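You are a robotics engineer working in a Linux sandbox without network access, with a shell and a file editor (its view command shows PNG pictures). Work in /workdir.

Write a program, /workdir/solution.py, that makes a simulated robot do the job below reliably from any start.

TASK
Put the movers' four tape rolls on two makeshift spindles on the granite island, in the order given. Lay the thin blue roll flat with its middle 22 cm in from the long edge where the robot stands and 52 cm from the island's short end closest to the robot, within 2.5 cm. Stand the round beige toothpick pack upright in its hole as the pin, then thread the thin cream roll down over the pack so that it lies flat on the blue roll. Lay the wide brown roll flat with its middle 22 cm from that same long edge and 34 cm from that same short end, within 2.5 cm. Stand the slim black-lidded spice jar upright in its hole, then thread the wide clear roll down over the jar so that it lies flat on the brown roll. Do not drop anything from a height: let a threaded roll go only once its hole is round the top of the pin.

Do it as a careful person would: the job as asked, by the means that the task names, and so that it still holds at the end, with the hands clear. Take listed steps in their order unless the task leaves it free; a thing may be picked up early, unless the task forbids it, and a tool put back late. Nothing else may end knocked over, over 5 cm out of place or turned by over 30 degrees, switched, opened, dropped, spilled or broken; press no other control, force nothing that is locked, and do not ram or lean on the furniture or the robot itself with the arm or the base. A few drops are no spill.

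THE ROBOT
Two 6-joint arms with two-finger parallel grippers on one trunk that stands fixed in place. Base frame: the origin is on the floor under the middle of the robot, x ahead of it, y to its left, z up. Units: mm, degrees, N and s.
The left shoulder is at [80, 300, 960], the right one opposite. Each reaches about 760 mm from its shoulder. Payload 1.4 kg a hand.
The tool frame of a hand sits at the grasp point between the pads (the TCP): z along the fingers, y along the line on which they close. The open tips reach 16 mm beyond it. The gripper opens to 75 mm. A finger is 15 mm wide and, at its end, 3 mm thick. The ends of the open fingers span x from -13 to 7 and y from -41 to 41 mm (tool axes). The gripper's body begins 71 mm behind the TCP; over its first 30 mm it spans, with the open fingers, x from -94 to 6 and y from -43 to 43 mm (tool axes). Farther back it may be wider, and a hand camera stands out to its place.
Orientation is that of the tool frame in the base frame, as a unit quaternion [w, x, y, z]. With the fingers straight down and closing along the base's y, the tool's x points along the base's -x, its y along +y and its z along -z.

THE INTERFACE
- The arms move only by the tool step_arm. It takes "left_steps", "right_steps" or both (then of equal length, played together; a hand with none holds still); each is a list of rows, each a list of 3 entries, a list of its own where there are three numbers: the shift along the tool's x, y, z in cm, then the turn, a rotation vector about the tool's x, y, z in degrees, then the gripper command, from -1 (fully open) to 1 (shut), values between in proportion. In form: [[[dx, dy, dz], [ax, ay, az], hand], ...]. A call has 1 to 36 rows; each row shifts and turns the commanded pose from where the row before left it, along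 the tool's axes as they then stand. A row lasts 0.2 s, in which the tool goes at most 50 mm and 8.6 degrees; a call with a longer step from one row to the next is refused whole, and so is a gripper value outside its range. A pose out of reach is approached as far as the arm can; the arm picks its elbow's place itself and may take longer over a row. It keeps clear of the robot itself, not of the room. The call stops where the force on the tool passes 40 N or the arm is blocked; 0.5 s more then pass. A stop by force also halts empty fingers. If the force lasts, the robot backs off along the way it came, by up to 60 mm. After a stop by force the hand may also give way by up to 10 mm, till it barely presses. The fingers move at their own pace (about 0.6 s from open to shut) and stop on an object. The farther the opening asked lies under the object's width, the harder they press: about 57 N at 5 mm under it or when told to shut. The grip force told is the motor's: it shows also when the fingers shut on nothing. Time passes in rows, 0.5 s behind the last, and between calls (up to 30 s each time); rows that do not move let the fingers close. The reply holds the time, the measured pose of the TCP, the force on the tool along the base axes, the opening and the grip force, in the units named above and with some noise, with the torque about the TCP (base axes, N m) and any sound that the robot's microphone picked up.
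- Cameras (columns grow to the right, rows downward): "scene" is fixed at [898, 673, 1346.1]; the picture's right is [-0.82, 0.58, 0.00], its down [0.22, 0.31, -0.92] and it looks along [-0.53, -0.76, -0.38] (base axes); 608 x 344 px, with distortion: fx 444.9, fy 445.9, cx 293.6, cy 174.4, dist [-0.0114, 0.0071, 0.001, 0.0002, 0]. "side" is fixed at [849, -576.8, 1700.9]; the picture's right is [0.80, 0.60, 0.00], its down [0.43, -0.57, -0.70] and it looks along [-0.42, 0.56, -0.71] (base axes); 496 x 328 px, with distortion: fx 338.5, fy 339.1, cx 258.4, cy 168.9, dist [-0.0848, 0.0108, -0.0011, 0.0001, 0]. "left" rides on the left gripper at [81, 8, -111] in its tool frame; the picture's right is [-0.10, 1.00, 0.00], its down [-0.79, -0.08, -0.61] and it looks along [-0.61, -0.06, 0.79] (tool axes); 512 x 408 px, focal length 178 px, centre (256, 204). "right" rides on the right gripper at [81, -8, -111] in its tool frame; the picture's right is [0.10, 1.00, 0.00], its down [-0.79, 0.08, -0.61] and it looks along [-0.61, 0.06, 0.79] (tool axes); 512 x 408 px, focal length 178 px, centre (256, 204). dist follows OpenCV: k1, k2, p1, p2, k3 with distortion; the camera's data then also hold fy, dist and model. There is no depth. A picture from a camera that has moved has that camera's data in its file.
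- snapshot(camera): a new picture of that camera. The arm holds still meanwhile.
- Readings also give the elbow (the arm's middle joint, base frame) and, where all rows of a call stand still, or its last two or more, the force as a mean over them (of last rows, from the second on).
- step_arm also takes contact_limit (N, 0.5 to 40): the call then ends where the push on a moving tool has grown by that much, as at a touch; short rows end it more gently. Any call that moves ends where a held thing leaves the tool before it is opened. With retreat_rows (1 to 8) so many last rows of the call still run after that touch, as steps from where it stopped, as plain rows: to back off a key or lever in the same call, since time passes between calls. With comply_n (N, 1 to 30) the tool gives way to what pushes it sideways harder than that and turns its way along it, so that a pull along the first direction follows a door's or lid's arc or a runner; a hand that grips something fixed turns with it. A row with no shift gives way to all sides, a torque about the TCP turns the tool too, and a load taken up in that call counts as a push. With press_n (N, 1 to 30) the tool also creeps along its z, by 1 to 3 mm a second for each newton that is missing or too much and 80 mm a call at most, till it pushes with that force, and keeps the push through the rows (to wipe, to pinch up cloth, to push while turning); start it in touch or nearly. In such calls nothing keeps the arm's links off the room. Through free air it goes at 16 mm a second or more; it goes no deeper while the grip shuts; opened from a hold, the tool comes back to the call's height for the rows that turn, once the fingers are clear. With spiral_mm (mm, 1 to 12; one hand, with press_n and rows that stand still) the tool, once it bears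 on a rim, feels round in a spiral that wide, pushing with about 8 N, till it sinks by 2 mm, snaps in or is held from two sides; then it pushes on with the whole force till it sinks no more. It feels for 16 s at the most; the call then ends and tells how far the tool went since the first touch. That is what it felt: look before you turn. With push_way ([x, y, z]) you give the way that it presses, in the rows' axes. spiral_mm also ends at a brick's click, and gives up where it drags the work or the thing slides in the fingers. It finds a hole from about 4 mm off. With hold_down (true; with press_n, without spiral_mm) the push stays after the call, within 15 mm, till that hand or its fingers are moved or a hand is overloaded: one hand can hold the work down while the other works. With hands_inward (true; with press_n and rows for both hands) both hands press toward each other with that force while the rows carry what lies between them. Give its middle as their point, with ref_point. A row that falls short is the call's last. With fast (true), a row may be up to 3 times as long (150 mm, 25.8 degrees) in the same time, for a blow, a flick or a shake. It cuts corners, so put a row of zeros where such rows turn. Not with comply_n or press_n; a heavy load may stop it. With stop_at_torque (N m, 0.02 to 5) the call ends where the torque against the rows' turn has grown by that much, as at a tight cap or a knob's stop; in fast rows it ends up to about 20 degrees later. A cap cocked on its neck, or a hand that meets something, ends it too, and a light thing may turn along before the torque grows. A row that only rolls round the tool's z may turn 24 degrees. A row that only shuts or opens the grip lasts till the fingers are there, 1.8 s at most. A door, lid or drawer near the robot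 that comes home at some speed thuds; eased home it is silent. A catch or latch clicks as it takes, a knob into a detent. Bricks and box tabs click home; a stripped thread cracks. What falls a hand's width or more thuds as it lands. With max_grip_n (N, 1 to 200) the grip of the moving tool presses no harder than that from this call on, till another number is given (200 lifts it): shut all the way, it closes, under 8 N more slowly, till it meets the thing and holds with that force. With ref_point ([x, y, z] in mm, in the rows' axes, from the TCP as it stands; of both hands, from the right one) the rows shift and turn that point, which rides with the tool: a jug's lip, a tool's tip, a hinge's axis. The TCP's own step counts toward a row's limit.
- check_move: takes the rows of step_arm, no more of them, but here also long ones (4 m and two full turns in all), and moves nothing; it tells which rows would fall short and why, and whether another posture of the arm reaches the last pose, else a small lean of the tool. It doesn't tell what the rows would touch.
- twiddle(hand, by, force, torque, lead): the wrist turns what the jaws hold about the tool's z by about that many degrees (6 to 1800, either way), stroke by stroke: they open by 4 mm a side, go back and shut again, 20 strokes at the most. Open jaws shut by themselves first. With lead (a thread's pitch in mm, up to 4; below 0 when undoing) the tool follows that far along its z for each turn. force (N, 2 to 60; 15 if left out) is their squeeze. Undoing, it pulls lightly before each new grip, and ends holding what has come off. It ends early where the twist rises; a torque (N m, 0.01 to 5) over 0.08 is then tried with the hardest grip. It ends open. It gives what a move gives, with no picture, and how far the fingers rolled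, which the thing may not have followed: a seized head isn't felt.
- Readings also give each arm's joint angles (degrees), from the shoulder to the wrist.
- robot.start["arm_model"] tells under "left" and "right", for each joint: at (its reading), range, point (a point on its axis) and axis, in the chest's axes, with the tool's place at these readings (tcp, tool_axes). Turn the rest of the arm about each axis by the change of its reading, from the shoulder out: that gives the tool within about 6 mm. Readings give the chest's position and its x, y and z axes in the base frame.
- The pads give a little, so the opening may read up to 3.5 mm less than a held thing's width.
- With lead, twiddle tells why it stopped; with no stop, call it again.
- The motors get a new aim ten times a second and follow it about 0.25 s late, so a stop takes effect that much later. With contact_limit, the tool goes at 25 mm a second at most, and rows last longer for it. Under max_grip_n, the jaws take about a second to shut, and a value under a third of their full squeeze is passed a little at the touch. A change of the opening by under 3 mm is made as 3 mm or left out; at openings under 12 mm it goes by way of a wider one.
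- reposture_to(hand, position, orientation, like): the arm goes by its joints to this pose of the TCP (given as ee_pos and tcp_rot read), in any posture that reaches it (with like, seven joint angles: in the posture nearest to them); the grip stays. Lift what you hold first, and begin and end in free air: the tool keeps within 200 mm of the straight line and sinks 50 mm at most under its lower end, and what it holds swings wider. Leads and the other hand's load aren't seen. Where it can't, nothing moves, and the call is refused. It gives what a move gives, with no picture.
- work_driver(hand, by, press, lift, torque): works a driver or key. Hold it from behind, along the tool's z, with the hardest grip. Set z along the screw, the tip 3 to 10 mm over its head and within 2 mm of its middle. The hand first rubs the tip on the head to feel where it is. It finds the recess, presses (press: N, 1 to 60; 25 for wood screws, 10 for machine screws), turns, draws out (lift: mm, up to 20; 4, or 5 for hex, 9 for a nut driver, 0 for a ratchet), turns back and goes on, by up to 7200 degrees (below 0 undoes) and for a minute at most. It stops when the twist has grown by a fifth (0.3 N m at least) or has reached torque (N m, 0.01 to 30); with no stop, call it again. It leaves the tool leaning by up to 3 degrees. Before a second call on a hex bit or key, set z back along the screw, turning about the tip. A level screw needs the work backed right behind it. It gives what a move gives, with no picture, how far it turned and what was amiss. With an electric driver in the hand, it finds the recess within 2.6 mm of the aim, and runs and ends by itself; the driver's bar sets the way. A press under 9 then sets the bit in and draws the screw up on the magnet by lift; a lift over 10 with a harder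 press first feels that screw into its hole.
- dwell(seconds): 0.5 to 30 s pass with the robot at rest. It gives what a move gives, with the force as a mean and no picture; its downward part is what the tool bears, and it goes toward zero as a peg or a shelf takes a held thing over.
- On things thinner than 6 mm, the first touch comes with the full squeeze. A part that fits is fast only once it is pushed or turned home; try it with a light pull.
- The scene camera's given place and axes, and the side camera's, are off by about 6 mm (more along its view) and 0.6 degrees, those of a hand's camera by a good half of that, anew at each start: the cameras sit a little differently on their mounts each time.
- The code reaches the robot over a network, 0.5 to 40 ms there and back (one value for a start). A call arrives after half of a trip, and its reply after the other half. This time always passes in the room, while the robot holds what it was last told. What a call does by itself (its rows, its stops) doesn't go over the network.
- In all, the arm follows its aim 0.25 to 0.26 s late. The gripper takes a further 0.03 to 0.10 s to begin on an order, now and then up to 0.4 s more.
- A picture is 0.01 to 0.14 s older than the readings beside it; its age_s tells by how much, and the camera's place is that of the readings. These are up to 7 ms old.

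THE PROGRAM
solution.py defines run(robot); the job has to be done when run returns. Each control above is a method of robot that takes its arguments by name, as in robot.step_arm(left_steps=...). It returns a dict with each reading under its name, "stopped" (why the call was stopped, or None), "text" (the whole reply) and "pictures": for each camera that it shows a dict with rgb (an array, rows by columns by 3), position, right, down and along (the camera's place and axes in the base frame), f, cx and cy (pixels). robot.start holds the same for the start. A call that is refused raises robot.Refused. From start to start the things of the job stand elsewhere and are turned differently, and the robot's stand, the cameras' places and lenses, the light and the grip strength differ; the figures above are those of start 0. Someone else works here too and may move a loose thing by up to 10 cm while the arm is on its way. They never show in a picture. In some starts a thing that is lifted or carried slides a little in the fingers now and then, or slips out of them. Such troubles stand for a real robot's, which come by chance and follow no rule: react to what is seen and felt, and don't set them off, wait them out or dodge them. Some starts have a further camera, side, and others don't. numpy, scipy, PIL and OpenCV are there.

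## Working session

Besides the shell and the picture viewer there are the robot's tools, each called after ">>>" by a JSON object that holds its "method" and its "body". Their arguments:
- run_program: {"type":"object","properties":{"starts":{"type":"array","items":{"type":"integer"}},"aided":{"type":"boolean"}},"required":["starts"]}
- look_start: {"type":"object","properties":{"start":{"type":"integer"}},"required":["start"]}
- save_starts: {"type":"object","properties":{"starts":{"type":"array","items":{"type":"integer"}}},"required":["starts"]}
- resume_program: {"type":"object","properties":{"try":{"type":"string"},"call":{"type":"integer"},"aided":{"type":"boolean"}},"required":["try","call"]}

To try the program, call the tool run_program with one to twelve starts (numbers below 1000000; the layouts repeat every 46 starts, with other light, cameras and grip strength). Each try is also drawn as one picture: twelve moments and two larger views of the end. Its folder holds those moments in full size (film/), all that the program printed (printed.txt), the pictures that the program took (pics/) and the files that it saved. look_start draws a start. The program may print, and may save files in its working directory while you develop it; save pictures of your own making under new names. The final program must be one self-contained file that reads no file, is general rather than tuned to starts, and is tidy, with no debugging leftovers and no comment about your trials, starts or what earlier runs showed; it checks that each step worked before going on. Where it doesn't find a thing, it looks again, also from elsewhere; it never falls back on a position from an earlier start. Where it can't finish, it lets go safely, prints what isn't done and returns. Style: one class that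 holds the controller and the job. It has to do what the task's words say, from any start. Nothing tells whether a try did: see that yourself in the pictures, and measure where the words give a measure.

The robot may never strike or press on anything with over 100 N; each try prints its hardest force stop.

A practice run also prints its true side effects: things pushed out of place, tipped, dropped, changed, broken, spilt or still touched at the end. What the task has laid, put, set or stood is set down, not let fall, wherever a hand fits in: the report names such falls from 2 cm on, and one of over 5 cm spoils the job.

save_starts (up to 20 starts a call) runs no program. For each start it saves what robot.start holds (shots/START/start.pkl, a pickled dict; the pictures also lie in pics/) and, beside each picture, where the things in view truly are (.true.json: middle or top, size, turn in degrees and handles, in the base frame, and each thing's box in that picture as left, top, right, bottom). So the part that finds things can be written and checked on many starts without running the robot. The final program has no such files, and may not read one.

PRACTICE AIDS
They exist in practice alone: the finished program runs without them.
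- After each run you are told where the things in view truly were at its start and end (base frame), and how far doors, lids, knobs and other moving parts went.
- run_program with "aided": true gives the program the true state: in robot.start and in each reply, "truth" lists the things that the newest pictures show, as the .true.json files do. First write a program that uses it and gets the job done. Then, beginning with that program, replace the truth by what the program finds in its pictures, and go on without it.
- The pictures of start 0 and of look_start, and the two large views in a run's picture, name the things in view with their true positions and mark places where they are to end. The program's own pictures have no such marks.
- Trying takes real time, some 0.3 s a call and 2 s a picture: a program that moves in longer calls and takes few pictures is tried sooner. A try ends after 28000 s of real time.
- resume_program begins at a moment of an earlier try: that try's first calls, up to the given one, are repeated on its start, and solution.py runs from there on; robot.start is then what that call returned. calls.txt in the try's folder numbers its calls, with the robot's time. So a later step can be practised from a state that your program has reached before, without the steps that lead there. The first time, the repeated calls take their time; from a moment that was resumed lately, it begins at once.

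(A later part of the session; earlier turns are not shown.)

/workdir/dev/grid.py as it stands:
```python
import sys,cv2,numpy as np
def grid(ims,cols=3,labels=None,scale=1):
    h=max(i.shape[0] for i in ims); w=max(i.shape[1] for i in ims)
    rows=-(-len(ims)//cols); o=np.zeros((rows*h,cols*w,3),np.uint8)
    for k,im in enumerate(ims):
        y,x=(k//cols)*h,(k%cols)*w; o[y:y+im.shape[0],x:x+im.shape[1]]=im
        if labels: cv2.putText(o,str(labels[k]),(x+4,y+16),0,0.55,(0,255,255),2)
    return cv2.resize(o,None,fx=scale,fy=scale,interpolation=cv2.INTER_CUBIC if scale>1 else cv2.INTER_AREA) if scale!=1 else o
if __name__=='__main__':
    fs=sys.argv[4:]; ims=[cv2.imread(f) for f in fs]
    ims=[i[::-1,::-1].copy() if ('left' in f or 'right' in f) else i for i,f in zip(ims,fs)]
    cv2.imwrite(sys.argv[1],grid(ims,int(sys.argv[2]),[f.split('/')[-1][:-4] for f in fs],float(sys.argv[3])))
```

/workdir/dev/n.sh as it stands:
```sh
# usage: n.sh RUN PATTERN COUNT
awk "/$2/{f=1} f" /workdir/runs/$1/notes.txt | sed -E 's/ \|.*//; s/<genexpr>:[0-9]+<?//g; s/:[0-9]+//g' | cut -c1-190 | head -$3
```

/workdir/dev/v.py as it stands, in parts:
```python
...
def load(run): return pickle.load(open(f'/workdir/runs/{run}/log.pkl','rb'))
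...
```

View /workdir/runs/039_start38/film.png

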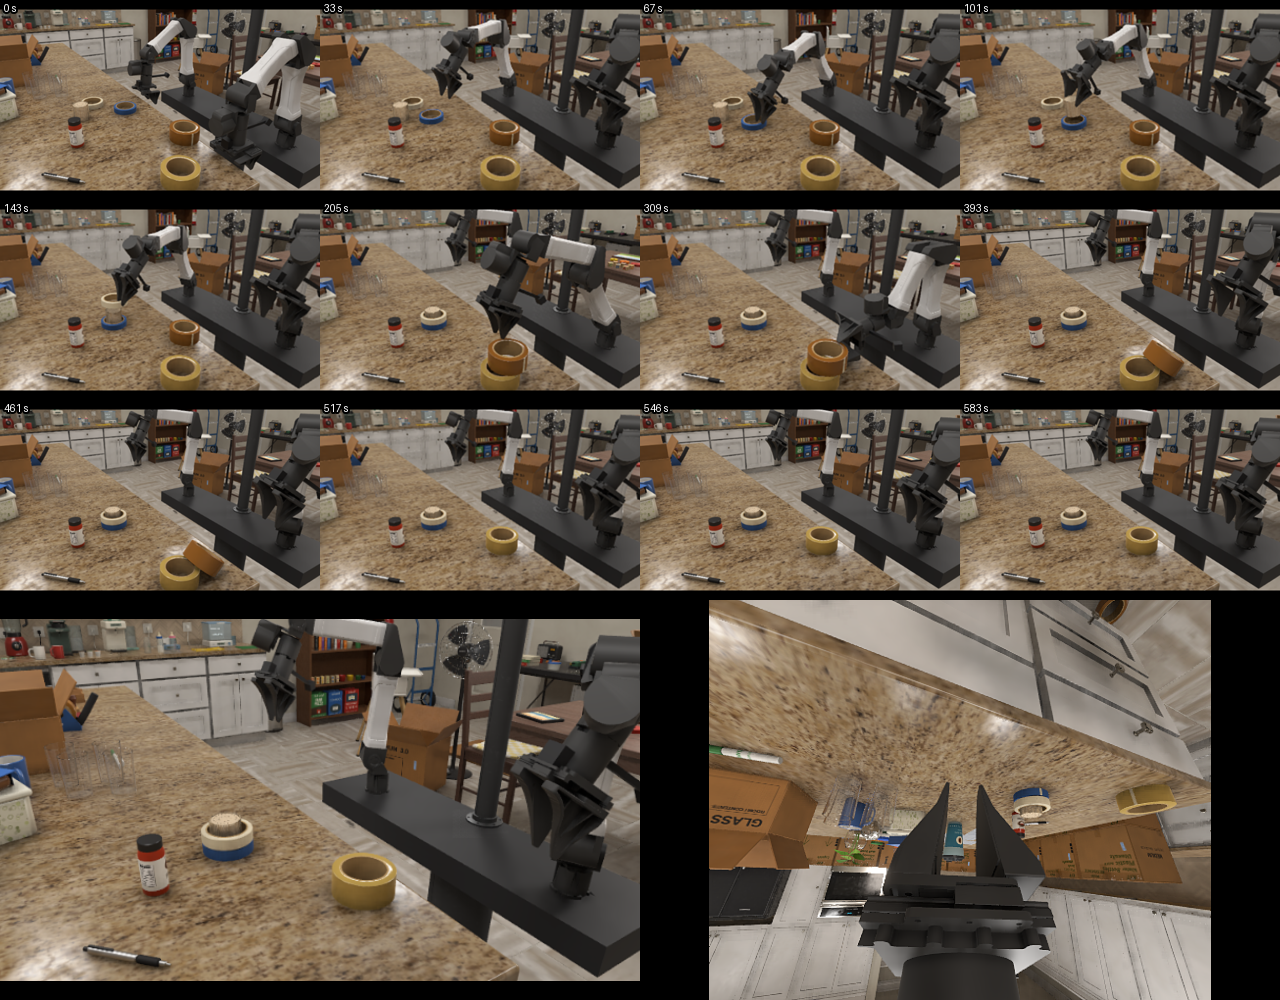

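```bash
cd /workdir; ls runs | tail -12; sh dev/n.sh 039_start38 'PICK brown' 110
```

```text
037_start38
037_start39
037_start40
037_start41
037_start42
037_start43
037_start44
037_start45
039_start15
039_start38
039_start41
039_start7
PICK brown left cost 44 tilt 26 off [-20.2 -39.7  45.7] at [423.5 128.1 914. ] to [543.2 297.5 962. ] wall aside True t=157.7 call 158
  #30 look left pick H[-0.   1.6 -0.8 -1.3  3.1 -0.5] brown[ 1.1 -6.7 -0. ]t0
  steer 2 miss[ 0.3  0.2 -0.4] ang 0.6 lag[ 1.7  0.6 -5.8] F[-0.6, -1.4, 2.1] w46.0
  #31 look left pick H[-0.1  0.6 -2.3 -1.3  3.2 -0.2] brown[ 1.5 -6.7 -0.1]t0
  steer 3 miss[ 0.5 -0.2  1.2] ang 0.6 lag[-0.2  0.8 -7. ] F[-0.6, -0.3, 1.9] w46.0
  #32 look left close_in H[ 0.1  1.3 -2.1 -1.3  3.1 -0.3] brown[ 1.7 -6.5 -0.1]t0
  CLOSE past 7.3 plan 45.7 26.0 true 47.0 26.7
  jaws 0 18.4 52.9
  steer 4 miss[ 0.2 -0.2  0.7] ang 1.0 lag[ 5.2 -0.5  6.8] F[-3.8, 1.4, -4.6] w18.4
  #33 look left carry H[-0.1  0.8 -2.7 -1.1  3.1 -0.3] brown[ 2.5 -5.5 -0.9]t1
  #34 look left  H[-4.6 -2.6 -3.  -0.7  3.  -0.3] brown[-0.3 -2.7 -1.1]t1 clear[-1.  -3.9 -0.1]t0
  steer 8 miss[0.7 0.6 1.4] ang 1.0 lag[ 2.   0.2 10.4] F[-2.2, -0.6, -3.7] w18.4
  #35 look left lower<put H[-4.5 -2.9 -2.5 -1.   3.1 -0.3] brown[ 0.2 -2.7  0.3]t0
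  steer 3 miss[-0.1  0.   0.1] ang 0.7 lag[ 2.8  0.6 13.7] F[5.3, -1.2, 0.5] w18.3
  #36 look left lower<put H[-5.2 -2.8 -3.  -1.   3.1 -0.3] brown[ 0.3 -1.8 -0.6]t0
  RELEASE brown [-61.9 213.4  49.4] tilt 0.6
  jaws 32 32.2 0.1
  steer 5 miss[-0.2  0.2 -0.1] ang 0.3 lag[-0.6  0.5  1.8] F[-3.0, -0.4, -3.2] w32.2
  #37 look left release<release H[-6.3 -0.9 -1.8 -1.2  3.  -0.5] brown[ 0.4 -2.6 -1.8]t0
  LIES brown [-61.4 210.8  46.2] False
PICK brown left cost 23 tilt 82 off [-54.8  -0.1  26.2] at [544.5 300.6 960.2] to [769.  -15.5 940. ] faces aside True t=208.6 call 206
  #38 look left pick H[-3.7 -1.7 -7.1  3.3  1.   0.1] brown[ 0.3 -3.4  1.5]t0
  steer 2 miss[-0.1  0.3 -1. ] ang 0.3 lag[-0.4  0.4 -2.6] F[-0.3, 0.0, 2.8] w74.5
  #39 look left pick H[-1.5 -0.9 -8.8  3.5  1.1  0.4] brown[-1.1 -3.   3.3]t0
  steer 4 miss[0.4 0.2 0.7] ang 0.3 lag[ 1.5 -1.5 -1.7] F[-3.0, 1.3, -0.2] w74.5
  #40 look left close_in H[-0.6  0.4 -8.7  3.7  1.   0.4] brown[-1.7 -2.8  4.6]t0
  CLOSE past 17.3 plan 26.2 82.0 true 78.4 82.0
  jaws 0 48.9 53.1
  steer 8 miss[-0.3 -0.3  5.3] ang 1.1 lag[-0.3 -0.5 16.9] F[-0.6, 0.6, 1.3] w48.9
  #41 look left carry H[  1.   -0.1 -10.3   3.2   0.9   0.6] brown[-5.  -0.2  6.2]t0
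Setback: the brown cannot be put down as it is held
  steer 3 miss[-0.6  0.4 -0.6] ang 0.7 lag[-0.2 -1.8 27.2] F[-0.3, 0.0, -5.1] w48.9
  #42 look left recover H[  1.3  -0.9 -11.3   3.1   0.8   0.6] brown[-2.9 -2.   5.6]t1
  resync
  #43 look left  H[  1.2  -0.7 -11.9   2.8   0.9   0.7] brown[-1.3 -3.   0.7]t8 clear[-0.7 -3.  -0.2]t0
  steer 2 miss[0.7 1.  1.8] ang 0.6 lag[ 1.2  0.4 16.4] F[-0.3, -1.0, 0.4] w48.9
  #44 look left lower<put H[  1.1  -1.5 -11.9   2.7   0.8   0.7] brown[-4.5 -0.6  4. ]t2
  steer 9 miss[0.6 0.  3.7] ang 1.9 lag[ 0.2 -0.2 -2.5] F[0.0, 1.3, -1.5] w48.9
  #45 look left lower<put H[  1.1  -0.3 -11.2   2.6   0.9   0.6] brown[-4.9 -0.6  4.4]t3
  RELEASE brown [-61.  214.5  54.4] tilt 1.9
  jaws 79 74.8 0.1
  steer 2 miss[ 0.9  0.  -0.3] ang 0.8 lag[-0.7 -0.6 -2.2] F[-1.6, 1.5, 2.0] w74.8
  steer 2 miss[0.6 0.  1.8] ang 0.1 lag[-2.1 -0.7 -0.2] F[3.3, 0.7, -1.8] w74.8
  #46 look left release<release H[ -0.4  -0.4 -10.1   2.7   1.    0.6] brown[ 0.4 -2.4  0.8]t0
  LIES brown [-58.3 212.5  48.8] False
PICK brown left cost 27 tilt 82 off [-54.8  -0.3  26.2] at [547.5 302.5 962.8] to [769.6 -15.2 940. ] faces aside True t=264.7 call 263
  #47 look left pick H[-1.  -2.  -9.9  2.7  0.8  0.6] brown[ 0.6 -2.4  1. ]t0
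  steer 3 miss[ 0.2 -0.4 -0.1] ang 0.7 lag[-1.9  0.   1.9] F[2.9, 0.1, -1.1] w74.8
  #48 look left pick H[-1.5 -0.6 -9.8  2.8  1.1  0.7] brown[ 0.4 -2.2  1.1]t0
Setback: the brown is not in sight
  steer 6 miss[-1.   0.6 -0.9] ang 0.6 lag[ 0.   0.  -0.5] F[-1.3, -0.1, 1.4] w74.8
  steer 5 miss[ 0.6 -0.2  0.4] ang 0.5 lag[0.2 0.4 4.4] F[1.0, 0.2, -2.8] w74.8
  resync
  #49 look scene survey H[ 5.9  2.3  2.8 -0.1  0.2 -0. ] brown[ 1.3 -1.1  0.5]t0
PICK brown left cost 26 tilt 82 off [-54.8  -0.4  26.2] at [548.3 303.8 962.5] to [769.6 -15.  940. ] faces aside True t=292.4 call 286
  #50 look left pick H[-0.3  0.8 -9.6  2.7  1.1  0.6] brown[ 1.2 -1.2  0.7]t0
  steer 3 miss[0.6 0.  0.7] ang 0.4 lag[-1.2  0.5 -1.6] F[1.1, -0.6, 1.9] w74.8
  #51 look left pick H[-1.   0.4 -9.6  2.8  1.   0.7] brown[ 1.1 -1.4  0.7]t0
  steer 4 miss[-0.1  0.4  0.4] ang 0.5 lag[ 2.9  0.3 -0.9] F[-2.9, -0.8, -0.3] w74.8
  #52 look left close_in H[-1.1 -0.1 -8.5  2.9  0.9  0.9] brown[ 1.  -1.4  0.9]t0
  #53 look scene  H[ 6.1  1.7  3.4 -0.1  0.2 -0.1]
  CLOSE past 15.9 plan 26.2 82.0 true 76.5 82.2
  jaws 0 48.9 53.2
  steer 5 miss[ 0.2 -0.5 -1.8] ang 0.4 lag[ 1.5  0.6 29.6] F[-0.6, -0.3, -4.2] w49.0
  #54 look left carry H[ -0.6   0.8 -11.2   2.9   1.    0.8] brown[ 0.3 -2.5  8.9]t0
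  #55 look left  H[  1.6   5.  -14.3   3.2   1.    0.4] brown[ 4.9 -5.2  4. ]t16 jar[ 2.4 -2.4 -0.3]t0
  steer 3 miss[-0.6 -0.4 -1.4] ang 0.8 lag[ 3.  -1.4 25.2] F[-6.1, 3.2, -2.8] w49.0
  #56 look left lower<hook H[  2.8   5.2 -15.8   3.2   0.7   0.2] brown[ 6.1 -5.   2.2]t13
  steer 13 miss[ 1.5  0.1 24.2] ang 1.6 lag[ -2.1   0.2 -22.9] F[-3.6, 2.0, 1.0] w49.0
  #57 look left lower<hook H[  6.3   3.  -15.2   3.3   0.5   0.2] brown[ 8.5 -7.8 -1. ]t12
  steer 0 miss[ 4.7 -3.  23.3] ang 2.0 lag[ -2.1   0.2 -22.9] F[-3.8, 1.8, 0.7] w49.0
  #58 look left lower<hook H[  6.9   2.9 -15.2   3.3   0.5   0.2] brown[ 9.5 -8.4 -2.4]t12
  steer 0 miss[ 5.6 -3.  22. ] ang 3.5 lag[ -2.1   0.2 -22.9] F[-4.0, 2.3, 0.5] w49.0
  #59 look left lower<hook H[  6.8   2.9 -15.3   3.3   0.5   0.1] brown[ 8.7 -8.5 -3. ]t12
Setback: the brown does not go down
  steer 10 miss[-2.2  1.3  1.3] ang 0.9 lag[-1.3  0.9 41.6] F[8.6, -3.9, 0.0] w49.0
  #60 look left recover H[  3.2   4.8 -16.6   2.8   0.1  -0. ] brown[ 7.  -6.3 -0. ]t13
  resync
  #61 look left  H[  1.9  -0.4 -12.3   2.5   0.1   1.1] brown[ 7.4  0.  -2.6]t6 clear[-1.  -0.9 -0.5]t0
  steer 3 miss[-0.7 -0.4  1.9] ang 1.1 lag[ 1.6  1.3 12.7] F[-1.0, 0.5, -0.1] w49.0
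  #62 look left lower<put H[  2.2  -0.  -11.8   2.3   0.3   1.3] brown[ 5.  -1.7  8.6]t2
  steer 8 miss[2.6 0.5 7.6] ang 2.4 lag[ -5.6   0.1 -24. ] F[-2.7, 0.6, 3.0] w49.0
  #63 look left lower<put H[ 2.2  0.7 -7.4  2.2  1.   1.5] brown[ 7.5 -0.1  6.1]t9
  steer 0 miss[ 2.5  2.1 12.2] ang 2.5 lag[ -5.6   0.1 -24. ] F[-2.4, 1.0, 2.3] w49.0
  #64 look left lower<put H[ 1.2  0.5 -5.8  2.2  1.   1.6] brown[13.4 -6.8 -4.6]t9
  steer 1 miss[ 1.6 -0.2  1.2] ang 4.3 lag[ -7.1   1.2 -24.6] F[1.5, -2.0, 1.9] w49.0
  #65 look left lower<put H[-0.6 -0.2 -4.   2.8  1.   1.8] brown[10.4 -8.2  0.3]t4
  RELEASE brown [-59.7 215.5  52.3] tilt 2.5
  jaws 79 75.0 0.1
  steer 1 miss[-0.3 -0.4  0.4] ang 1.7 lag[-1.1  1.2 -1.8] F[1.7, 0.5, 2.6] w75.0
  steer 2 miss[1.  0.2 1.2] ang 0.3 lag[-2.5 -0.7  2.7] F[3.6, -0.7, -1.9] w75.0
  #66 look left release<release H[-4.5  4.  -7.9  3.2  1.2  0.9] brown[51.4 -8.1 20. ]t39
  LIES brown [-59.8 215.7  48. ] False
  #67 look scene survey H[ 6.7  1.3  3.4 -0.1  0.2 -0.1] brown[51.4 -8.1 20. ]t39
  #68 look side survey H[ 1.3 -5.1  0.8  0.2  0.1  0.2] brown[ 10.   25.1 -28. ]t39
PICK brown left cost 48 tilt 32 off [-33.  -29.9  45.2] at [504.  337.2 914. ] to [546.9 304.2 962. ] wall aside True t=392.7 call 385
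  #69 look left pick H[ 0.   5.2 -5.8  1.   1.5 -0.5] brown[ 10.1  25.1 -28. ]t39
Setback: the brown is not in sight
  steer 3 miss[0.  0.6 1.9] ang 0.7 lag[ 0.7 -1.6 -3.7] F[1.0, 0.6, 1.4] w46.0
  resync
  #70 look scene survey H[ 7.3  0.9  2.9 -0.1  0.3 -0.1] brown[ 10.1  25.1 -28. ]t39
  #71 look side survey H[ 1.3 -5.5  0.1  0.2  0.1  0.2] brown[  9.8  24.3 -28. ]t39
PICK brown left cost 49 tilt 35 off [-33.3 -29.6  44.8] at [503.9 336.4 914. ] to [547.3 304.3 962. ] wall aside True t=404.9 call 395
  #72 look left pick H[ 0.2  5.3 -5.6  1.   1.3 -0.5] brown[  9.8  24.3 -28. ]t39
Setback: the brown is not in sight
  steer 2 miss[ 0.4 -0.3 -0.2] ang 0.4 lag[ 0.8 -2.1  0.8] F[-3.5, -1.9, -3.0] w46.0
  resync
  #73 look scene survey H[ 7.6  0.6  2.7 -0.1  0.3 -0.1] brown[  9.9  24.3 -28. ]t39
  #74 look side survey H[ 1.5 -5.7 -0.3  0.2  0.1  0.2] brown[  9.4  24.3 -28. ]t39
PICK clear left cost 49 tilt 29 off [ -1.3 -44.5  45.4] at [571.4 304.5 913.6] to [479.5 334.3 962. ] wall aside True t=416.3 call 404
```

```bash
cd /workdir; sh dev/n.sh 039_start41 'PICK brown left cost 23' 48; echo; sh dev/n.sh 039_start7 'PICK clear left cost 26' 42; cat dev/v.py
```

```text
PICK brown left cost 23 tilt 82 off [-54.7   4.2  26.2] at [520.6 264.4 961.1] to [783.4  45.1 940. ] faces aside True t=196.5 call 194
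  #36 look left pick H[-6.1  6.7  1.3 -0.6 -0.7 -4.8] brown[3.3 2.6 0.8]t0
  steer 2 miss[-0.5  0.4 -0.7] ang 0.1 lag[-2.   0.6 -0.3] F[-1.1, -0.6, 2.5] w74.9
  #37 look left pick H[-6.5  7.2  1.7 -0.4 -0.7 -4.7] brown[2.2 3.  1.6]t0
  steer 5 miss[ 0.4  0.  -0.8] ang 0.4 lag[1.7 0.2 5.4] F[-1.3, 0.3, -1.5] w74.9
  #38 look left close_in H[-6.2  7.5  1.7 -0.4 -0.5 -4.6] brown[1.4 3.2 2.4]t0
  CLOSE past 17.1 plan 26.2 82.0 true 75.0 81.6
  jaws 0 49.3 52.4
  steer 5 miss[0.2 0.3 0.5] ang 0.3 lag[ 2.  -0.6 27.5] F[0.7, -0.6, -4.8] w49.3
  #39 look left carry H[-5.8  7.   0.  -0.6 -0.7 -4.6] brown[3.1 0.8 7.6]t1
  #40 look left  H[-4.7  7.3 -3.2 -0.5 -0.4 -4.3] brown[ 1.9 -4.2  1.2]t16 jar[ 1.9 -0.6 -0.2]t0
  steer 8 miss[-0.6 -0.6  2.5] ang 1.0 lag[-1.1  0.1 34.5] F[-1.3, 0.3, -2.7] w49.3
  #41 look left lower<hook H[-5.   6.6 -3.9 -0.4 -0.4 -4.5] brown[ 3.5 -2.8  1.9]t12
  steer 13 miss[-0.2 -0.1  1.1] ang 0.4 lag[ 4.2 -0.3 18.9] F[-2.4, 0.7, -0.3] w49.3
  #42 look left lower<hook H[-4.7  6.2 -4.1 -0.3 -0.4 -4.4] brown[ 3.4 -3.2 -0.2]t10
  steer 3 miss[ 0.8 -0.1 -0.2] ang 0.3 lag[ 3.  -0.7 28. ] F[-6.0, 2.9, -2.0] w49.3
  steer 11 miss[ 1.1 -0.8  1.1] ang 0.7 lag[ 0.8  4.9 33.8] F[5.1, -2.3, -1.9] w49.3
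  steer 5 miss[-0.2 -0.5 -1.5] ang 0.8 lag[ 4.8 -2.8 25.7] F[-6.4, 2.3, -1.4] w49.3
  steer 7 miss[-1.2  0.2 -1.3] ang 0.3 lag[-2.3 -1.4 37.3] F[6.3, -1.6, -0.3] w49.3
  #43 look left hook<carry H[-3.4  5.1 -3.  -1.5 -0.1 -3.5] brown[ 4.6 -5.3  1.1]t10 jar[12.6 -8.8 -2.4]t12
  #44 look left  H[-3.5  4.8 -3.1 -1.3 -0.5 -4.3] brown[ 5.5 -0.9  0.6]t7 jar[11.9 -9.  -2.4]t12 clear[ 3.7  2.8 -0.1]t0
  steer 3 miss[-0.3 -1.  -1. ] ang 1.3 lag[ 1.5 -0.3 14.2] F[-1.4, 0.9, 1.0] w49.3
  #45 look left lower<put H[-3.9  5.3 -1.8 -1.5 -0.4 -4.4] brown[ 4.4 -0.3  1.5]t4 jar[11.7 -9.  -2.4]t12
  steer 1 miss[ 0.   0.1 -0.2] ang 1.2 lag[ 1.6 -0.4 14.5] F[0.2, 0.1, -0.5] w49.3
  #46 look left lower<put H[-4.5  4.8 -1.8 -1.7 -0.4 -4.4] brown[4.5 0.7 2. ]t4 jar[11.7 -9.1 -2.4]t12
  steer 1 miss[-0.6 -0.3 -0.1] ang 1.1 lag[ 2.3 -0.1 14.6] F[-1.3, 0.2, 0.5] w49.3
  #47 look left lower<put H[-5.   4.7 -1.7 -1.9 -0.4 -4.5] brown[19.5  1.5 15.8]t4 jar[11.7 -9.1 -2.4]t12
  steer 8 miss[ 1.5 -0.8  4.1] ang 1.6 lag[ -4.5   2.5 -14. ] F[-0.8, 0.5, 4.0] w49.3
  #48 look left lower<put H[-5.4  4.8  0.3 -1.4 -0.9 -4.3] brown[11.8 -4.1 -2.2]t16 jar[11.6 -9.1 -2.4]t12
  steer 5 miss[-0.2 -0.5 -0.8] ang 1.2 lag[ 2.9  0.6 22. ] F[2.7, -0.9, -4.6] w49.3
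  #49 look left lower<put H[-5.7  4.7 -1.2 -1.6 -0.4 -4.5] brown[11.5 -4.4 -1. ]t8 jar[11.6 -9.1 -2.4]t12
Setback: the brown does not line up
  steer 3 miss[ 0.4 -0.7 -0. ] ang 0.6 lag[ 0.9  1.4 22. ] F[0.5, 0.2, -3.8] w49.3
  #50 look left recover H[-5.   4.7 -2.1 -1.3 -0.4 -4.7] brown[20.4 -1.1 -9.3]t7 jar[11.6 -9.1 -2.4]t12
  resync
  #51 look left  H[-5.3  3.9 -2.  -1.2 -0.8 -4.8] brown[20.2 -3.1 -9.2]t14 jar[11.7 -9.1 -2.4]t12 clear[ 4.3  2.7 -0.1]t0
  steer 2 miss[0.1 0.8 1.4] ang 0.6 lag[ 1.6  0.8 12.3] F[0.0, 0.3, 1.1] w49.3
  #52 look left lower<put H[-5.2  3.9 -1.7 -1.3 -0.8 -4.9] brown[20.9 -2.4 -7.2]t14 jar[11.7 -9.1 -2.4]t12
  steer 1 miss[0.1 1.  0.4] ang 0.2 lag[ 1.7 -0.3 12.2] F[0.1, -0.9, 0.3] w49.3
  #53 look left lower<put H[-5.4  4.1 -1.8 -1.5 -0.8 -4.9] brown[20.5 -2.  -7.6]t14 jar[11.7 -9.2 -2.4]t12
  steer 1 miss[ 0.3 -0.5 -1.6] ang 0.4 lag[ 1.2 -0.2 13.6] F[-0.4, 0.0, 1.1] w49.3
  #54 look left lower<put H[-5.4  4.8 -1.8 -1.6 -0.8 -5. ] brown[33.2 -4.2 -0.4]t14 jar[11.7 -9.2 -2.4]t12
  steer 2 miss[-1.3 -0.1  0.8] ang 2.0 lag[ 3.5 -1.  12.9] F[-2.6, 2.2, -3.6] w49.3
  #55 look left lower<put H[-5.9  4.9 -1.4 -1.1 -1.1 -4.9] brown[32.2  1.4 -5.4]t23 jar[11.7 -9.2 -2.4]t12
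  steer 1 miss[ 0.5 -1.   0.6] ang 0.6 lag[ 3.  -0.3 12.2] F[-2.0, 1.6, -1.1] w49.3
  #56 look left lower<put H[-6.2  4.5 -1.5 -1.  -1.2 -4.9] brown[32.7  2.1 -6.5]t24 jar[11.7 -9.2 -2.4]t12
Setback: the brown does not line up
  steer 3 miss[0.4 0.1 0.6] ang 0.8 lag[ 0.8  0.6 17.9] F[0.6, 0.5, -3.7] w49.3

PICK clear left cost 26 tilt 82 off [-53.8  10.6  26.2] at [580.3 198.1 961.8] to [833.5 268.1 940. ] faces aside True t=205.4 call 201
  #36 look left pick H[-12.6   2.4  14.1  -3.4   0.5   0.9] clear[ 3.4  1.9 -0.3]t0
  steer 3 miss[0.5 0.1 1.2] ang 0.4 lag[-2.4  0.9 -3.2] F[0.9, -0.9, 3.1] w75.0
  #37 look left pick H[-13.3   2.   16.6  -3.2   0.7   1.1] clear[3.4 2.1 0.4]t0
  steer 4 miss[ 0.9 -0.6  1.9] ang 0.3 lag[ 1.2  0.6 -2.7] F[-3.4, 1.4, 1.4] w75.0
  #38 look left close_in H[-13.4   1.5  16.9  -3.1   0.7   1.2] clear[3.4 2.1 0.8]t0
  CLOSE past 16.7 plan 26.2 82.0 true 76.8 82.2
  jaws 0 49.1 51.7
  steer 4 miss[ 1.4 -0.3 -0.7] ang 0.3 lag[ 3.3 -0.3 29.8] F[0.3, -0.4, -3.5] w49.1
  #39 look left carry H[-13.4   1.2  15.9  -2.9   0.6   1.4] clear[7.9 3.3 1.6]t1
  #40 look left  H[-10.9   0.2  12.8  -2.6   1.    1.7] jar[ 5.   1.6 -0.1]t0 clear[ 7.6  2.4 -0.7]t13
  steer 8 miss[-1.5 -0.5  6.3] ang 0.3 lag[-0.6  1.9 40. ] F[5.7, -0.7, -2.3] w49.1
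  #41 look left lower<hook H[-11.6   0.6  12.5  -2.5   1.1   1.9] clear[ 5.8  0.3 -0.1]t8
  steer 4 miss[ 1.5 -0.1 -0.8] ang 1.1 lag[ 2.   2.5 21.9] F[-2.9, -0.3, -2.1] w49.1
  #42 look left lower<hook H[-12.1   0.5  14.   -2.4   1.1   2. ] clear[5.  0.9 0.9]t7
  steer 11 miss[-0.7  0.5  1.5] ang 1.3 lag[ 3.8  1.6 15.5] F[0.6, 0.6, -0.6] w49.1
  #43 look left lower<hook H[-10.5   0.8  14.6  -2.4   1.1   2. ] clear[ 4.6  1.1 -0. ]t7
  steer 6 miss[1.2 0.6 1.6] ang 0.7 lag[ 3.   1.8 45.3] F[6.1, -0.8, -3.8] w49.1
  steer 13 miss[-0.4  0.2  1.2] ang 1.3 lag[ 1.6  6.4 32. ] F[5.0, -0.5, -2.6] w49.1
  steer 3 miss[-0.5  0.5  0.9] ang 0.4 lag[ 5.7 -0.6 21.1] F[-8.8, -0.6, -1.4] w49.1
  steer 5 miss[ 1.2 -0.1 -0.5] ang 0.2 lag[-2.3  0.4 41. ] F[-0.1, 0.4, -4.9] w49.1
  #44 look left hook<carry H[-8.8  1.3 14.  -2.2  1.1  2.3] jar[ 4.7  0.3 -0.4]t0 clear[ 5.3 -1.1 -0.4]t7
  #45 look left  H[-11.7   1.   15.1  -2.9   0.3   0.9] brown[ 4.1  1.1 -0.4]t0 clear[3.5 0.8 0.6]t3
  steer 5 miss[-0.4  0.  -1.9] ang 1.1 lag[ 3.9  1.1 19.2] F[-1.6, -0.2, -1.7] w49.1
  #46 look left lower<put H[-12.5   0.1  15.3  -2.8   0.3   0.8] clear[4.  0.6 0.3]t2
  steer 2 miss[ 0.6 -0.1  1.5] ang 1.0 lag[ 2.5  1.6 14.5] F[-1.2, -1.1, 1.1] w49.1
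  #47 look left lower<put H[-12.7   0.2  15.8  -2.8   0.3   0.8] clear[2.9 1.1 0.7]t1
  RELEASE clear [-189.4 -110.8    3.7] tilt 1.3
  jaws 79 75.0 0.0
  steer 3 miss[-0.4  0.7 -0.7] ang 0.9 lag[-1.1  2.  -3.9] F[0.7, -0.5, 2.2] w75.0
  steer 3 miss[-0.2 -0.2  1.1] ang 0.8 lag[-2.4  1.5 -0.7] F[4.3, -0.5, -1.9] w75.0
  #48 look left release<release H[-13.2   1.5  16.3  -2.9   0.7   0.6] clear[3.7 0.6 0.7]t0
  LIES clear [-187.7 -111.4    0.7] False
PICK clear left cost 31 tilt 38 off [-11.1 -43.2  44.5] at [579.7 197.6 962.7] to [467.4 -72.8 914. ] wall aside True t=317.1 call 310
  #49 look left pick H[-4.4 -1.7 11.1 -0.6 -3.1  1.7] clear[2.6 1.4 0.6]t0
  steer 6 miss[-0.6  0.6 -1.6] ang 0.5 lag[0.2 2.  4.8] F[-3.9, 0.5, -3.2] w46.0
  #50 look left pick H[-3.9 -1.8 10.2 -0.4 -3.1  1.5] clear[2.9 1.5 0.3]t0
  steer 3 miss[ 0.4 -0.4  0.4] ang 0.9 lag[0.  1.8 4.4] F[6.6, -1.6, 1.5] w46.0
  #51 look left close_in H[-3.1 -1.8  9.6 -0.4 -3.   1.5] clear[3.  1.4 0.1]t0
  CLOSE past 11.4 plan 44.0 41.0 true 92.1 40.2
  jaws 0 20.2 51.8
  steer 2 miss[ 0.5 -0.3  0.1] ang 1.3 lag[5.4 0.4 7.4] F[-7.4, 1.3, -6.0] w20.2
import sys,pickle,numpy as np,cv2
from core import *
from grid import grid
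np.set_printoptions(precision=1,suppress=True,linewidth=200)
class J(Job):
    txt=''
    def note(s,n,si,good): s.txt+=f" {n}:"+(f"{si.colours:.2f}/{si.edges:.2f}{'' if good else '!'}" if si else '-')
    def measure(s, v, n):
        s.si = super().measure(v, n); return s.si
    def candidates(s, *a):
        r = super().candidates(*a); s.note(a[1] + '?', r[0] if r else None, True); return r
    def follow(s, v, n):
        g = super().follow(v, n); s.note(n, s.si, g); s.si = None; return g
def restore(run,e):
    j=J.__new__(J); j.__dict__.update(pickle.loads(pickle.dumps(e['before']))); j.now=e['now']; j.txt=''
    p=dict(e['pic']); p['rgb']=cv2.imdecode(p['rgb'],1); return j,p
def load(run): return pickle.load(open(f'/workdir/runs/{run}/log.pkl','rb'))
def show(j,v,p,scale=1.5):
    im=p['rgb'][:,:,::-1].copy(); im=cv2.resize(im,None,fx=scale,fy=scale,interpolation=cv2.INTER_CUBIC)
    for n in THINGS:
        if n in j.found:
            pts=j.outline(n,j.expected(v,n,j.state),j.poses(v,n))[0]
            for q in (project(v,pts)+.5)*scale: cv2.circle(im,tuple(np.clip(q,-99,9999).astype(int)),1,(0,255,0),-1)
    return im[::-1,::-1].copy() if v.camera in HANDS else im
if __name__=='__main__':
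    L=load(sys.argv[1]); ims=[]
    for i in map(int,sys.argv[2:]):
        e=L[i]; j,p=restore(sys.argv[1],e); v=j.develop(e['cam'],p); seen=j.study(v,e['wanted'],e['edges'])
        print(i,e['where'],j.txt.replace(':-','-'),{n:(j.state[j.part[n]]*[1,1,1,100,100,100],j.pose(n)*[1,1,1,100,100,100]) for n in j.held})
        ims.append(cv2.resize(show(j,v,p),(768,612)))
    cv2.imwrite('/workdir/view/a.png',grid(ims,2,sys.argv[2:]))
```

View /workdir/runs/039_start41/film.png

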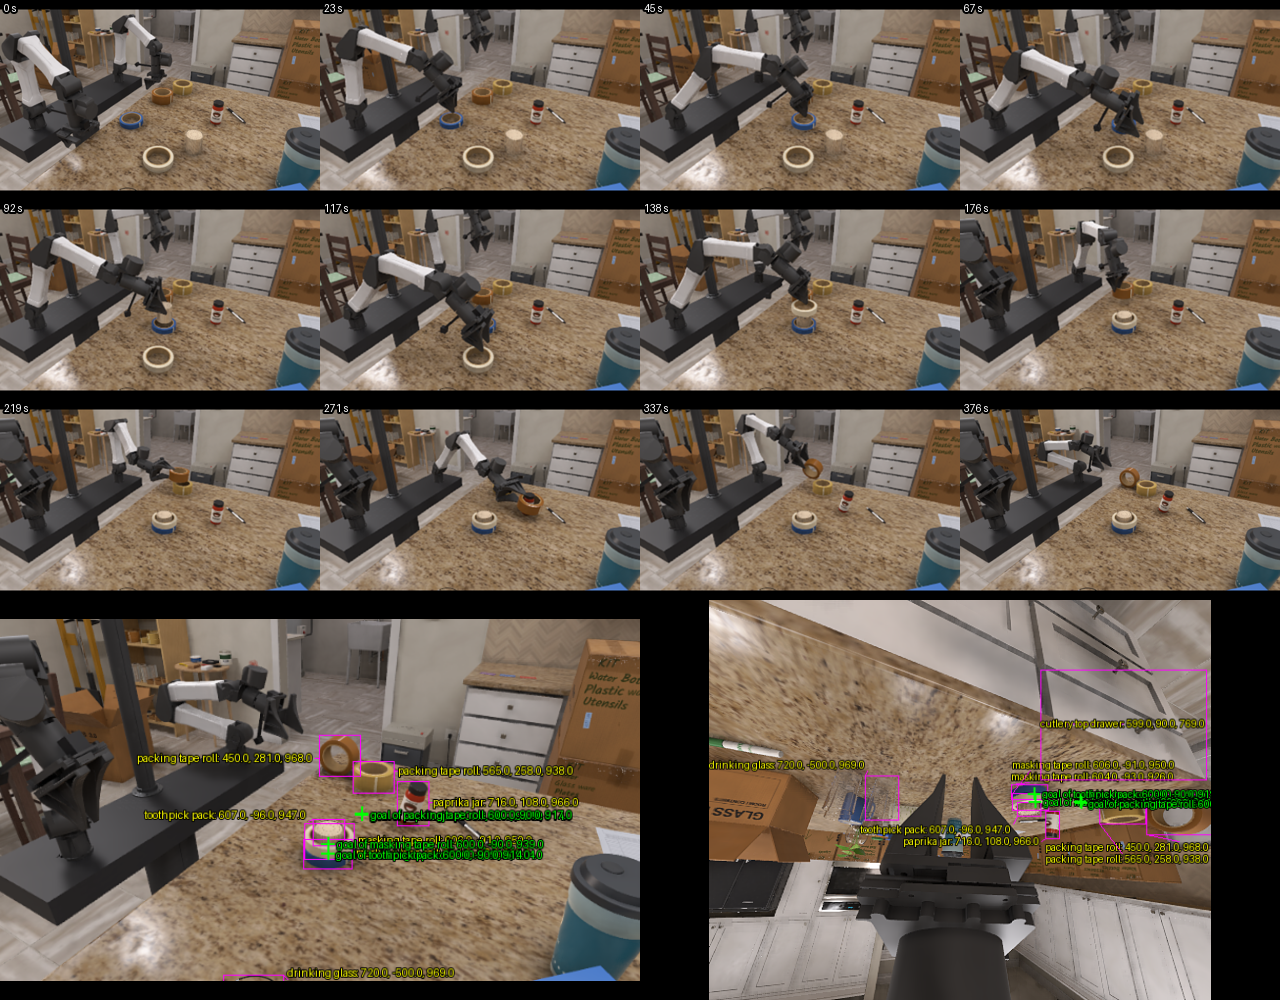

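```bash
cd /workdir/dev; export OMP_NUM_THREADS=1; python v.py 039_start41 40 42 43 44 46 47; python - <<'E'
from v import *
L=load('039_start41')
for i in (41,42,43,44):
    print(i,[(t['name'],t.get('centre'),t.get('tilt')) for t in L[i]['truth'] if 'centre' in t and 'drawer' not in t['name']])
E
grep -n "" ../runs/039_start41/moves.txt | awk -F'[: ]' '$2>=240 && $2<=285' | cut -d: -f2- | cut -c1-150; ls ../runs/039_start41/film
```

```text
40 <genexpr>:1189<<genexpr>:1190  brown:0.69/0.43 jar:0.58/0.69 blue- cream- clear- pack- {'brown': (array([ -2. , -16.3,  56.1,   1.8,  97. , -17.4]), array([ 765.3,   57.3, 1036.9,   18.8,  -14.4,   95.7]))}
42 lower:1203<hook:1150  brown:0.63/0.44 jar:0.41/0.72 clear- pack- cream- blue- {'brown': (array([ -1.3, -17.6,  56.9,   0.3,  96.8, -17.3]), array([783.1,  44.2, 939.9,   9.9,  -9.8,  97.4]))}
43 hook:1157<carry:1166  brown:0.62/0.40 jar:0.54/0.33 clear- pack- cream- blue- {'brown': (array([ -0.9, -19.1,  57.1,  -2.2,  96.3, -14.9]), array([ 737.9,   94.8, 1050.4,    7.8,  -13.1,   96.2]))}
44 <genexpr>:1189<<genexpr>:1190  brown:0.51/0.24 clear:0.75/0.67 cream- blue- pack- jar- {'brown': (array([ -2.7, -17.4,  57.2,   2. ,  96. , -17.7]), array([ 518.2,  264.5, 1011.6,    5.1,    2.7,   97.5]))}
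46 lower:1195<put:1211  brown:0.40/0.19! clear:0.64/0.44 cream- blue- pack- jar- brown:0.45/0.22! {'brown': (array([ -2.8, -17.4,  57.3,   2. ,  95.9, -18. ]), array([520.3, 264.1, 982.1,   0.3,   1.9,  97.6]))}
47 lower:1195<put:1211  brown:0.50/0.29 clear:0.56/0.44 cream- blue- pack- jar- {'brown': (array([ -3.5,   0.4,  75.1,   1.3,  86.7, -37.8]), array([540.9, 265.7, 996.5, -21.1,  -1. ,  92.2]))}
41 [('masking tape roll', [604.0, -93.0, 926.0], 0), ('toothpick pack', [607.0, -96.0, 947.0], 0), ('masking tape roll', [606.0, -91.0, 950.0], 0), ('packing tape roll', [784.0, 44.0, 1054.0], 12), ('paprika jar', [782.0, 45.0, 964.0], 0), ('packing tape roll', [541.0, 260.0, 938.0], 0), ('ballpoint pen', [846.0, 140.0, 921.0], 0), ('travel coffee cup lid', [1051.0, -181.0, 1091.0], 0), ('travel coffee cup', [1051.0, -181.0, 1000.0], 0), ('drinking glass', [720.0, -500.0, 969.0], 0)]
42 [('masking tape roll', [604.0, -93.0, 926.0], 0), ('toothpick pack', [607.0, -96.0, 947.0], 0), ('masking tape roll', [606.0, -91.0, 950.0], 0), ('packing tape roll', [782.0, 45.0, 964.0], 10), ('paprika jar', [782.0, 45.0, 964.0], 0), ('packing tape roll', [541.0, 260.0, 938.0], 0), ('ballpoint pen', [846.0, 140.0, 921.0], 0), ('travel coffee cup', [1051.0, -181.0, 1000.0], 0), ('travel coffee cup lid', [1051.0, -181.0, 1091.0], 0), ('drinking glass', [720.0, -500.0, 969.0], 0)]
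43 [('masking tape roll', [604.0, -93.0, 926.0], 0), ('toothpick pack', [607.0, -96.0, 947.0], 0), ('masking tape roll', [606.0, -91.0, 950.0], 0), ('packing tape roll', [735.0, 97.0, 1074.0], 10), ('paprika jar', [716.0, 108.0, 966.0], 12), ('packing tape roll', [541.0, 260.0, 938.0], 0), ('ballpoint pen', [846.0, 140.0, 921.0], 0), ('drinking glass', [720.0, -500.0, 969.0], 0)]
44 [('masking tape roll', [604.0, -93.0, 926.0], 0), ('toothpick pack', [607.0, -96.0, 947.0], 0), ('masking tape roll', [606.0, -91.0, 950.0], 0), ('packing tape roll', [514.0, 266.0, 1035.0], 7), ('paprika jar', [716.0, 108.0, 966.0], 12), ('packing tape roll', [541.0, 260.0, 938.0], 0), ('ballpoint pen', [846.0, 140.0, 921.0], 0), ('drinking glass', [720.0, -500.0, 969.0], 0)]
240 247.2 left aim [ 747.8   61.  1014.6] at [744.3  62.  997.6] [21.1, 56.5, 0.0, 57.1, -6.4, 83.5, -99.3] [0.0, -0.5, 0.1] 49.3
241 248.4 left aim [ 748.5   60.7 1002.1] at [744.6  61.  981.8] [21.2, 57.7, 0.0, 57.4, -7.0, 83.5, -99.1] [-3.5, 1.8, -1.0] 49.3
242 249.3 left aim [749.   61.4 998.9] at [744.9  61.8 979.5] [21.1, 57.9, 0.0, 57.5, -7.1, 83.5, -99.1] [1.4, 1.2, 0.5] 49.3
243 250.2 left aim [749.2  61.3 997.4] at [745.   61.6 978.5] [21.1, 58.0, 0.0, 57.5, -7.1, 83.5, -99.1] [-2.4, 0.7, -0.3] 49.3
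244 250.9 left aim [749.2  61.3 997.4] at [745.   61.6 978.4] [21.1, 58.0, 0.0, 57.5, -7.1, 83.5, -99.1] [-1.7, 0.2, -0.2] 49.3
246 252.1 left aim [ 749.2   61.3 1002.4] at [745.3  61.8 978.8] [21.1, 58.0, 0.0, 57.3, -6.9, 83.5, -99.1] [-9.4, 3.7, -1.6] 49.3
247 253.0 left aim [ 748.9   61.1 1005.6] at [745.1  61.9 978.1] [21.1, 58.0, 0.0, 57.2, -6.7, 83.5, -99.1] [-10.5, 4.1, -2.2] 49.3
248 254.0 left aim [ 748.8   60.8 1011.2] at [745.8  61.5 983.2] [21.1, 58.0, 0.0, 56.1, -5.6, 83.5, -99.1] [-6.0, 2.9, -2.0] 49.3
249 254.9 left aim [ 743.5   66.6 1011.2] at [741.6  64.4 968.7] [21.0, 57.6, 0.0, 58.9, -6.5, 83.4, -99.1] [6.7, -3.4, -3.8] 49.3
250 256.0 left aim [ 738.2   73.7 1019.4] at [736.3  71.1 978.1] [20.4, 54.8, 0.0, 62.0, -6.8, 82.3, -99.1] [7.8, -3.9, -1.2] 49.3
251 257.1 left aim [ 731.7   81.6 1022.9] at [728.7  76.2 982.8] [20.0, 52.0, 0.0, 66.1, -8.1, 81.7, -99.1] [6.9, -3.2, -2.1] 49.3
252 258.0 left aim [ 727.3   90.2 1022.9] at [724.9  84.5 983.5] [19.5, 50.3, 0.0, 70.0, -11.2, 81.7, -99.5] [5.4, -2.7, -1.2] 49.3
253 258.9 left aim [ 721.5   96.4 1022.9] at [718.9  91.4 985.8] [19.1, 48.3, 0.0, 73.4, -12.8, 81.5, -99.5] [6.5, -3.1, -2.5] 49.3
254 260.0 left aim [ 716.3  101.5 1021.1] at [713.7  96.7 985.3] [18.7, 46.7, 0.0, 76.5, -14.4, 81.2, -99.6] [6.5, -2.6, -0.4] 49.3
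255 260.9 left aim [ 710.9  107.1 1019.7] at [708.4 102.6 985. ] [18.2, 45.2, 0.0, 79.5, -16.1, 80.5, -99.6] [6.3, -2.5, -2.7] 49.3
256 261.8 left aim [ 705.4  112.6 1019.7] at [703.1 108.5 985. ] [17.8, 43.7, 0.0, 82.3, -17.5, 80.0, -99.8] [6.6, -3.5, -1.8] 49.3
257 262.7 left aim [ 700.   118.1 1019.7] at [698.4 113.1 985. ] [17.4, 42.4, 0.0, 84.6, -18.5, 79.7, -99.8] [7.1, -3.0, -2.6] 49.3
258 263.7 left aim [ 693.8  124.8 1019.7] at [691.9 120.8 985.4] [16.8, 40.6, 0.0, 87.5, -19.6, 79.1, -100.0] [1.9, -1.3, -2.2] 49.3
259 264.6 left aim [ 688.8  129.7 1018.1] at [688.  124.8 984.3] [16.5, 39.7, 0.0, 89.5, -20.8, 78.8, -100.0] [5.1, -2.3, -1.9] 49.3
260 265.5 left aim [ 694.3  123.8 1018.1] at [691.1 123.6 991.5] [16.6, 39.8, 0.0, 88.1, -20.1, 79.0, -100.0] [-2.6, 1.2, -1.1] 49.3
261 266.6 left aim [ 701.   114.8 1013.8] at [697.2 116.9 992.2] [17.2, 41.4, 0.0, 85.7, -19.9, 79.8, -100.0] [-6.0, 1.0, -1.6] 49.3
262 267.5 left aim [ 702.7  111.  1005.5] at [698.  113.8 981.9] [17.5, 42.7, 0.0, 85.4, -20.1, 80.2, -100.0] [-5.3, 1.8, -1.5] 49.3
263 268.5 left aim [ 703.6  110.3 1006.8] at [699.  113.6 982.1] [17.5, 42.8, 0.0, 85.1, -20.1, 80.2, -100.0] [-5.8, 2.4, 0.5] 49.3
264 269.4 left aim [ 703.5  109.8 1008.5] at [698.7 112.6 982.8] [17.6, 42.8, 0.0, 85.0, -19.9, 80.3, -100.0] [-6.4, 2.3, -1.4] 49.3
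265 270.7 left aim [ 703.5  109.8 1029.8] at [699.9 112.2 984.9] [17.6, 42.7, 0.0, 83.2, -16.6, 80.3, -100.0] [-0.4, 0.4, -4.3] 49.3
266 272.2 left aim [ 702.3  110.2 1064.4] at [ 699.4  113.  1017.5] [17.6, 40.1, 0.0, 80.0, -10.8, 80.5, -99.9] [-0.1, 0.2, -0.8] 49.3
267 273.6 left aim [ 701.6  109.8 1091.2] at [ 703.6  111.1 1046.4] [17.7, 39.5, 0.0, 75.2, -6.4, 80.5, -99.9] [0.8, 0.5, -4.0] 49.3
268 274.9 left aim [ 696.7  111.3 1112.4] at [ 698.7  113.2 1069.3] [17.6, 37.2, 0.0, 74.0, -3.1, 80.5, -99.9] [-0.5, 0.1, -5.2] 49.3
269 276.2 left aim [ 696.7  110.7 1133.7] at [ 700.6  111.6 1093.5] [17.7, 37.3, 0.0, 68.5, 2.2, 80.5, -99.9] [0.4, 0.2, -4.5] 49.3
270 277.1 left aim [ 694.8  111.7 1130.6] at [ 698.3  112.9 1094.3] [17.6, 36.6, 0.0, 69.3, 2.0, 80.5, -99.9] [5.9, -2.7, -0.4] 49.3
271 278.0 left aim [ 695.2  111.4 1125.1] at [ 697.5  112.8 1087.8] [17.7, 36.5, 0.0, 70.7, 0.9, 80.5, -99.9] [6.3, -1.6, -0.3] 49.3
272 278.8 left aim [ 695.2  111.4 1125.1] at [ 697.5  112.8 1087.7] [17.7, 36.5, 0.0, 70.7, 0.9, 80.5, -99.9] [6.3, -1.6, -1.1] 49.3
274 283.2 left aim [ 471.   255.7 1058.2] at [ 470.2  257.6 1045. ] [22.0, -9.1, 0.0, 139.8, -23.9, 116.9, -86.5] [0.9, -0.1, 2.0] 49.3
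275 283.9 left aim [ 471.   255.7 1058.2] at [ 470.2  257.6 1045. ] [22.0, -9.1, 0.0, 139.8, -23.9, 116.9, -86.5] [-0.6, 1.1, 1.1] 49.3
277 285.2 left aim [ 470.9  254.7 1046.4] at [ 469.7  256.  1033.4] [22.7, -6.3, 0.0, 143.3, -32.7, 118.3, -87.8] [0.3, 1.1, 0.3] 49.3
278 286.2 left aim [ 471.9  255.9 1036.6] at [ 470.6  257.2 1023.3] [22.5, -4.6, 0.0, 144.5, -35.7, 118.3, -87.8] [0.2, 0.1, 0.3] 49.3
279 287.1 left aim [ 472.9  255.8 1026.7] at [ 471.4  256.1 1012.5] [22.6, -2.5, 0.0, 145.5, -38.5, 118.3, -87.8] [-1.4, 0.9, 1.0] 49.3
280 287.8 left aim [ 472.9  255.8 1026.7] at [ 471.3  256.1 1012.5] [22.6, -2.5, 0.0, 145.5, -38.5, 118.3, -87.8] [0.1, -0.7, 0.2] 49.3
282 289.0 left aim [ 473.7  256.2 1026.2] at [ 472.1  256.6 1011.7] [22.5, -2.1, 0.0, 145.5, -39.0, 118.3, -87.8] [0.2, 0.1, -0.5] 49.3
283 289.7 left aim [ 473.7  256.2 1026.2] at [ 472.   256.6 1011.7] [22.5, -2.1, 0.0, 145.6, -39.0, 118.3, -87.8] [-0.8, -0.5, 0.3] 49.3
285 291.0 left aim [ 474.3  256.6 1026.2] at [ 472.   256.7 1011.6] [22.5, -2.1, 0.0, 145.6, -39.0, 118.3, -87.8] [-1.3, 0.2, 0.5] 49.3
00_0s.png
01_23s.png
02_45s.png
03_67s.png
04_92s.png
05_117s.png
06_138s.png
07_176s.png
08_219s.png
09_271s.png
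10_337s.png
11_376s.png
```

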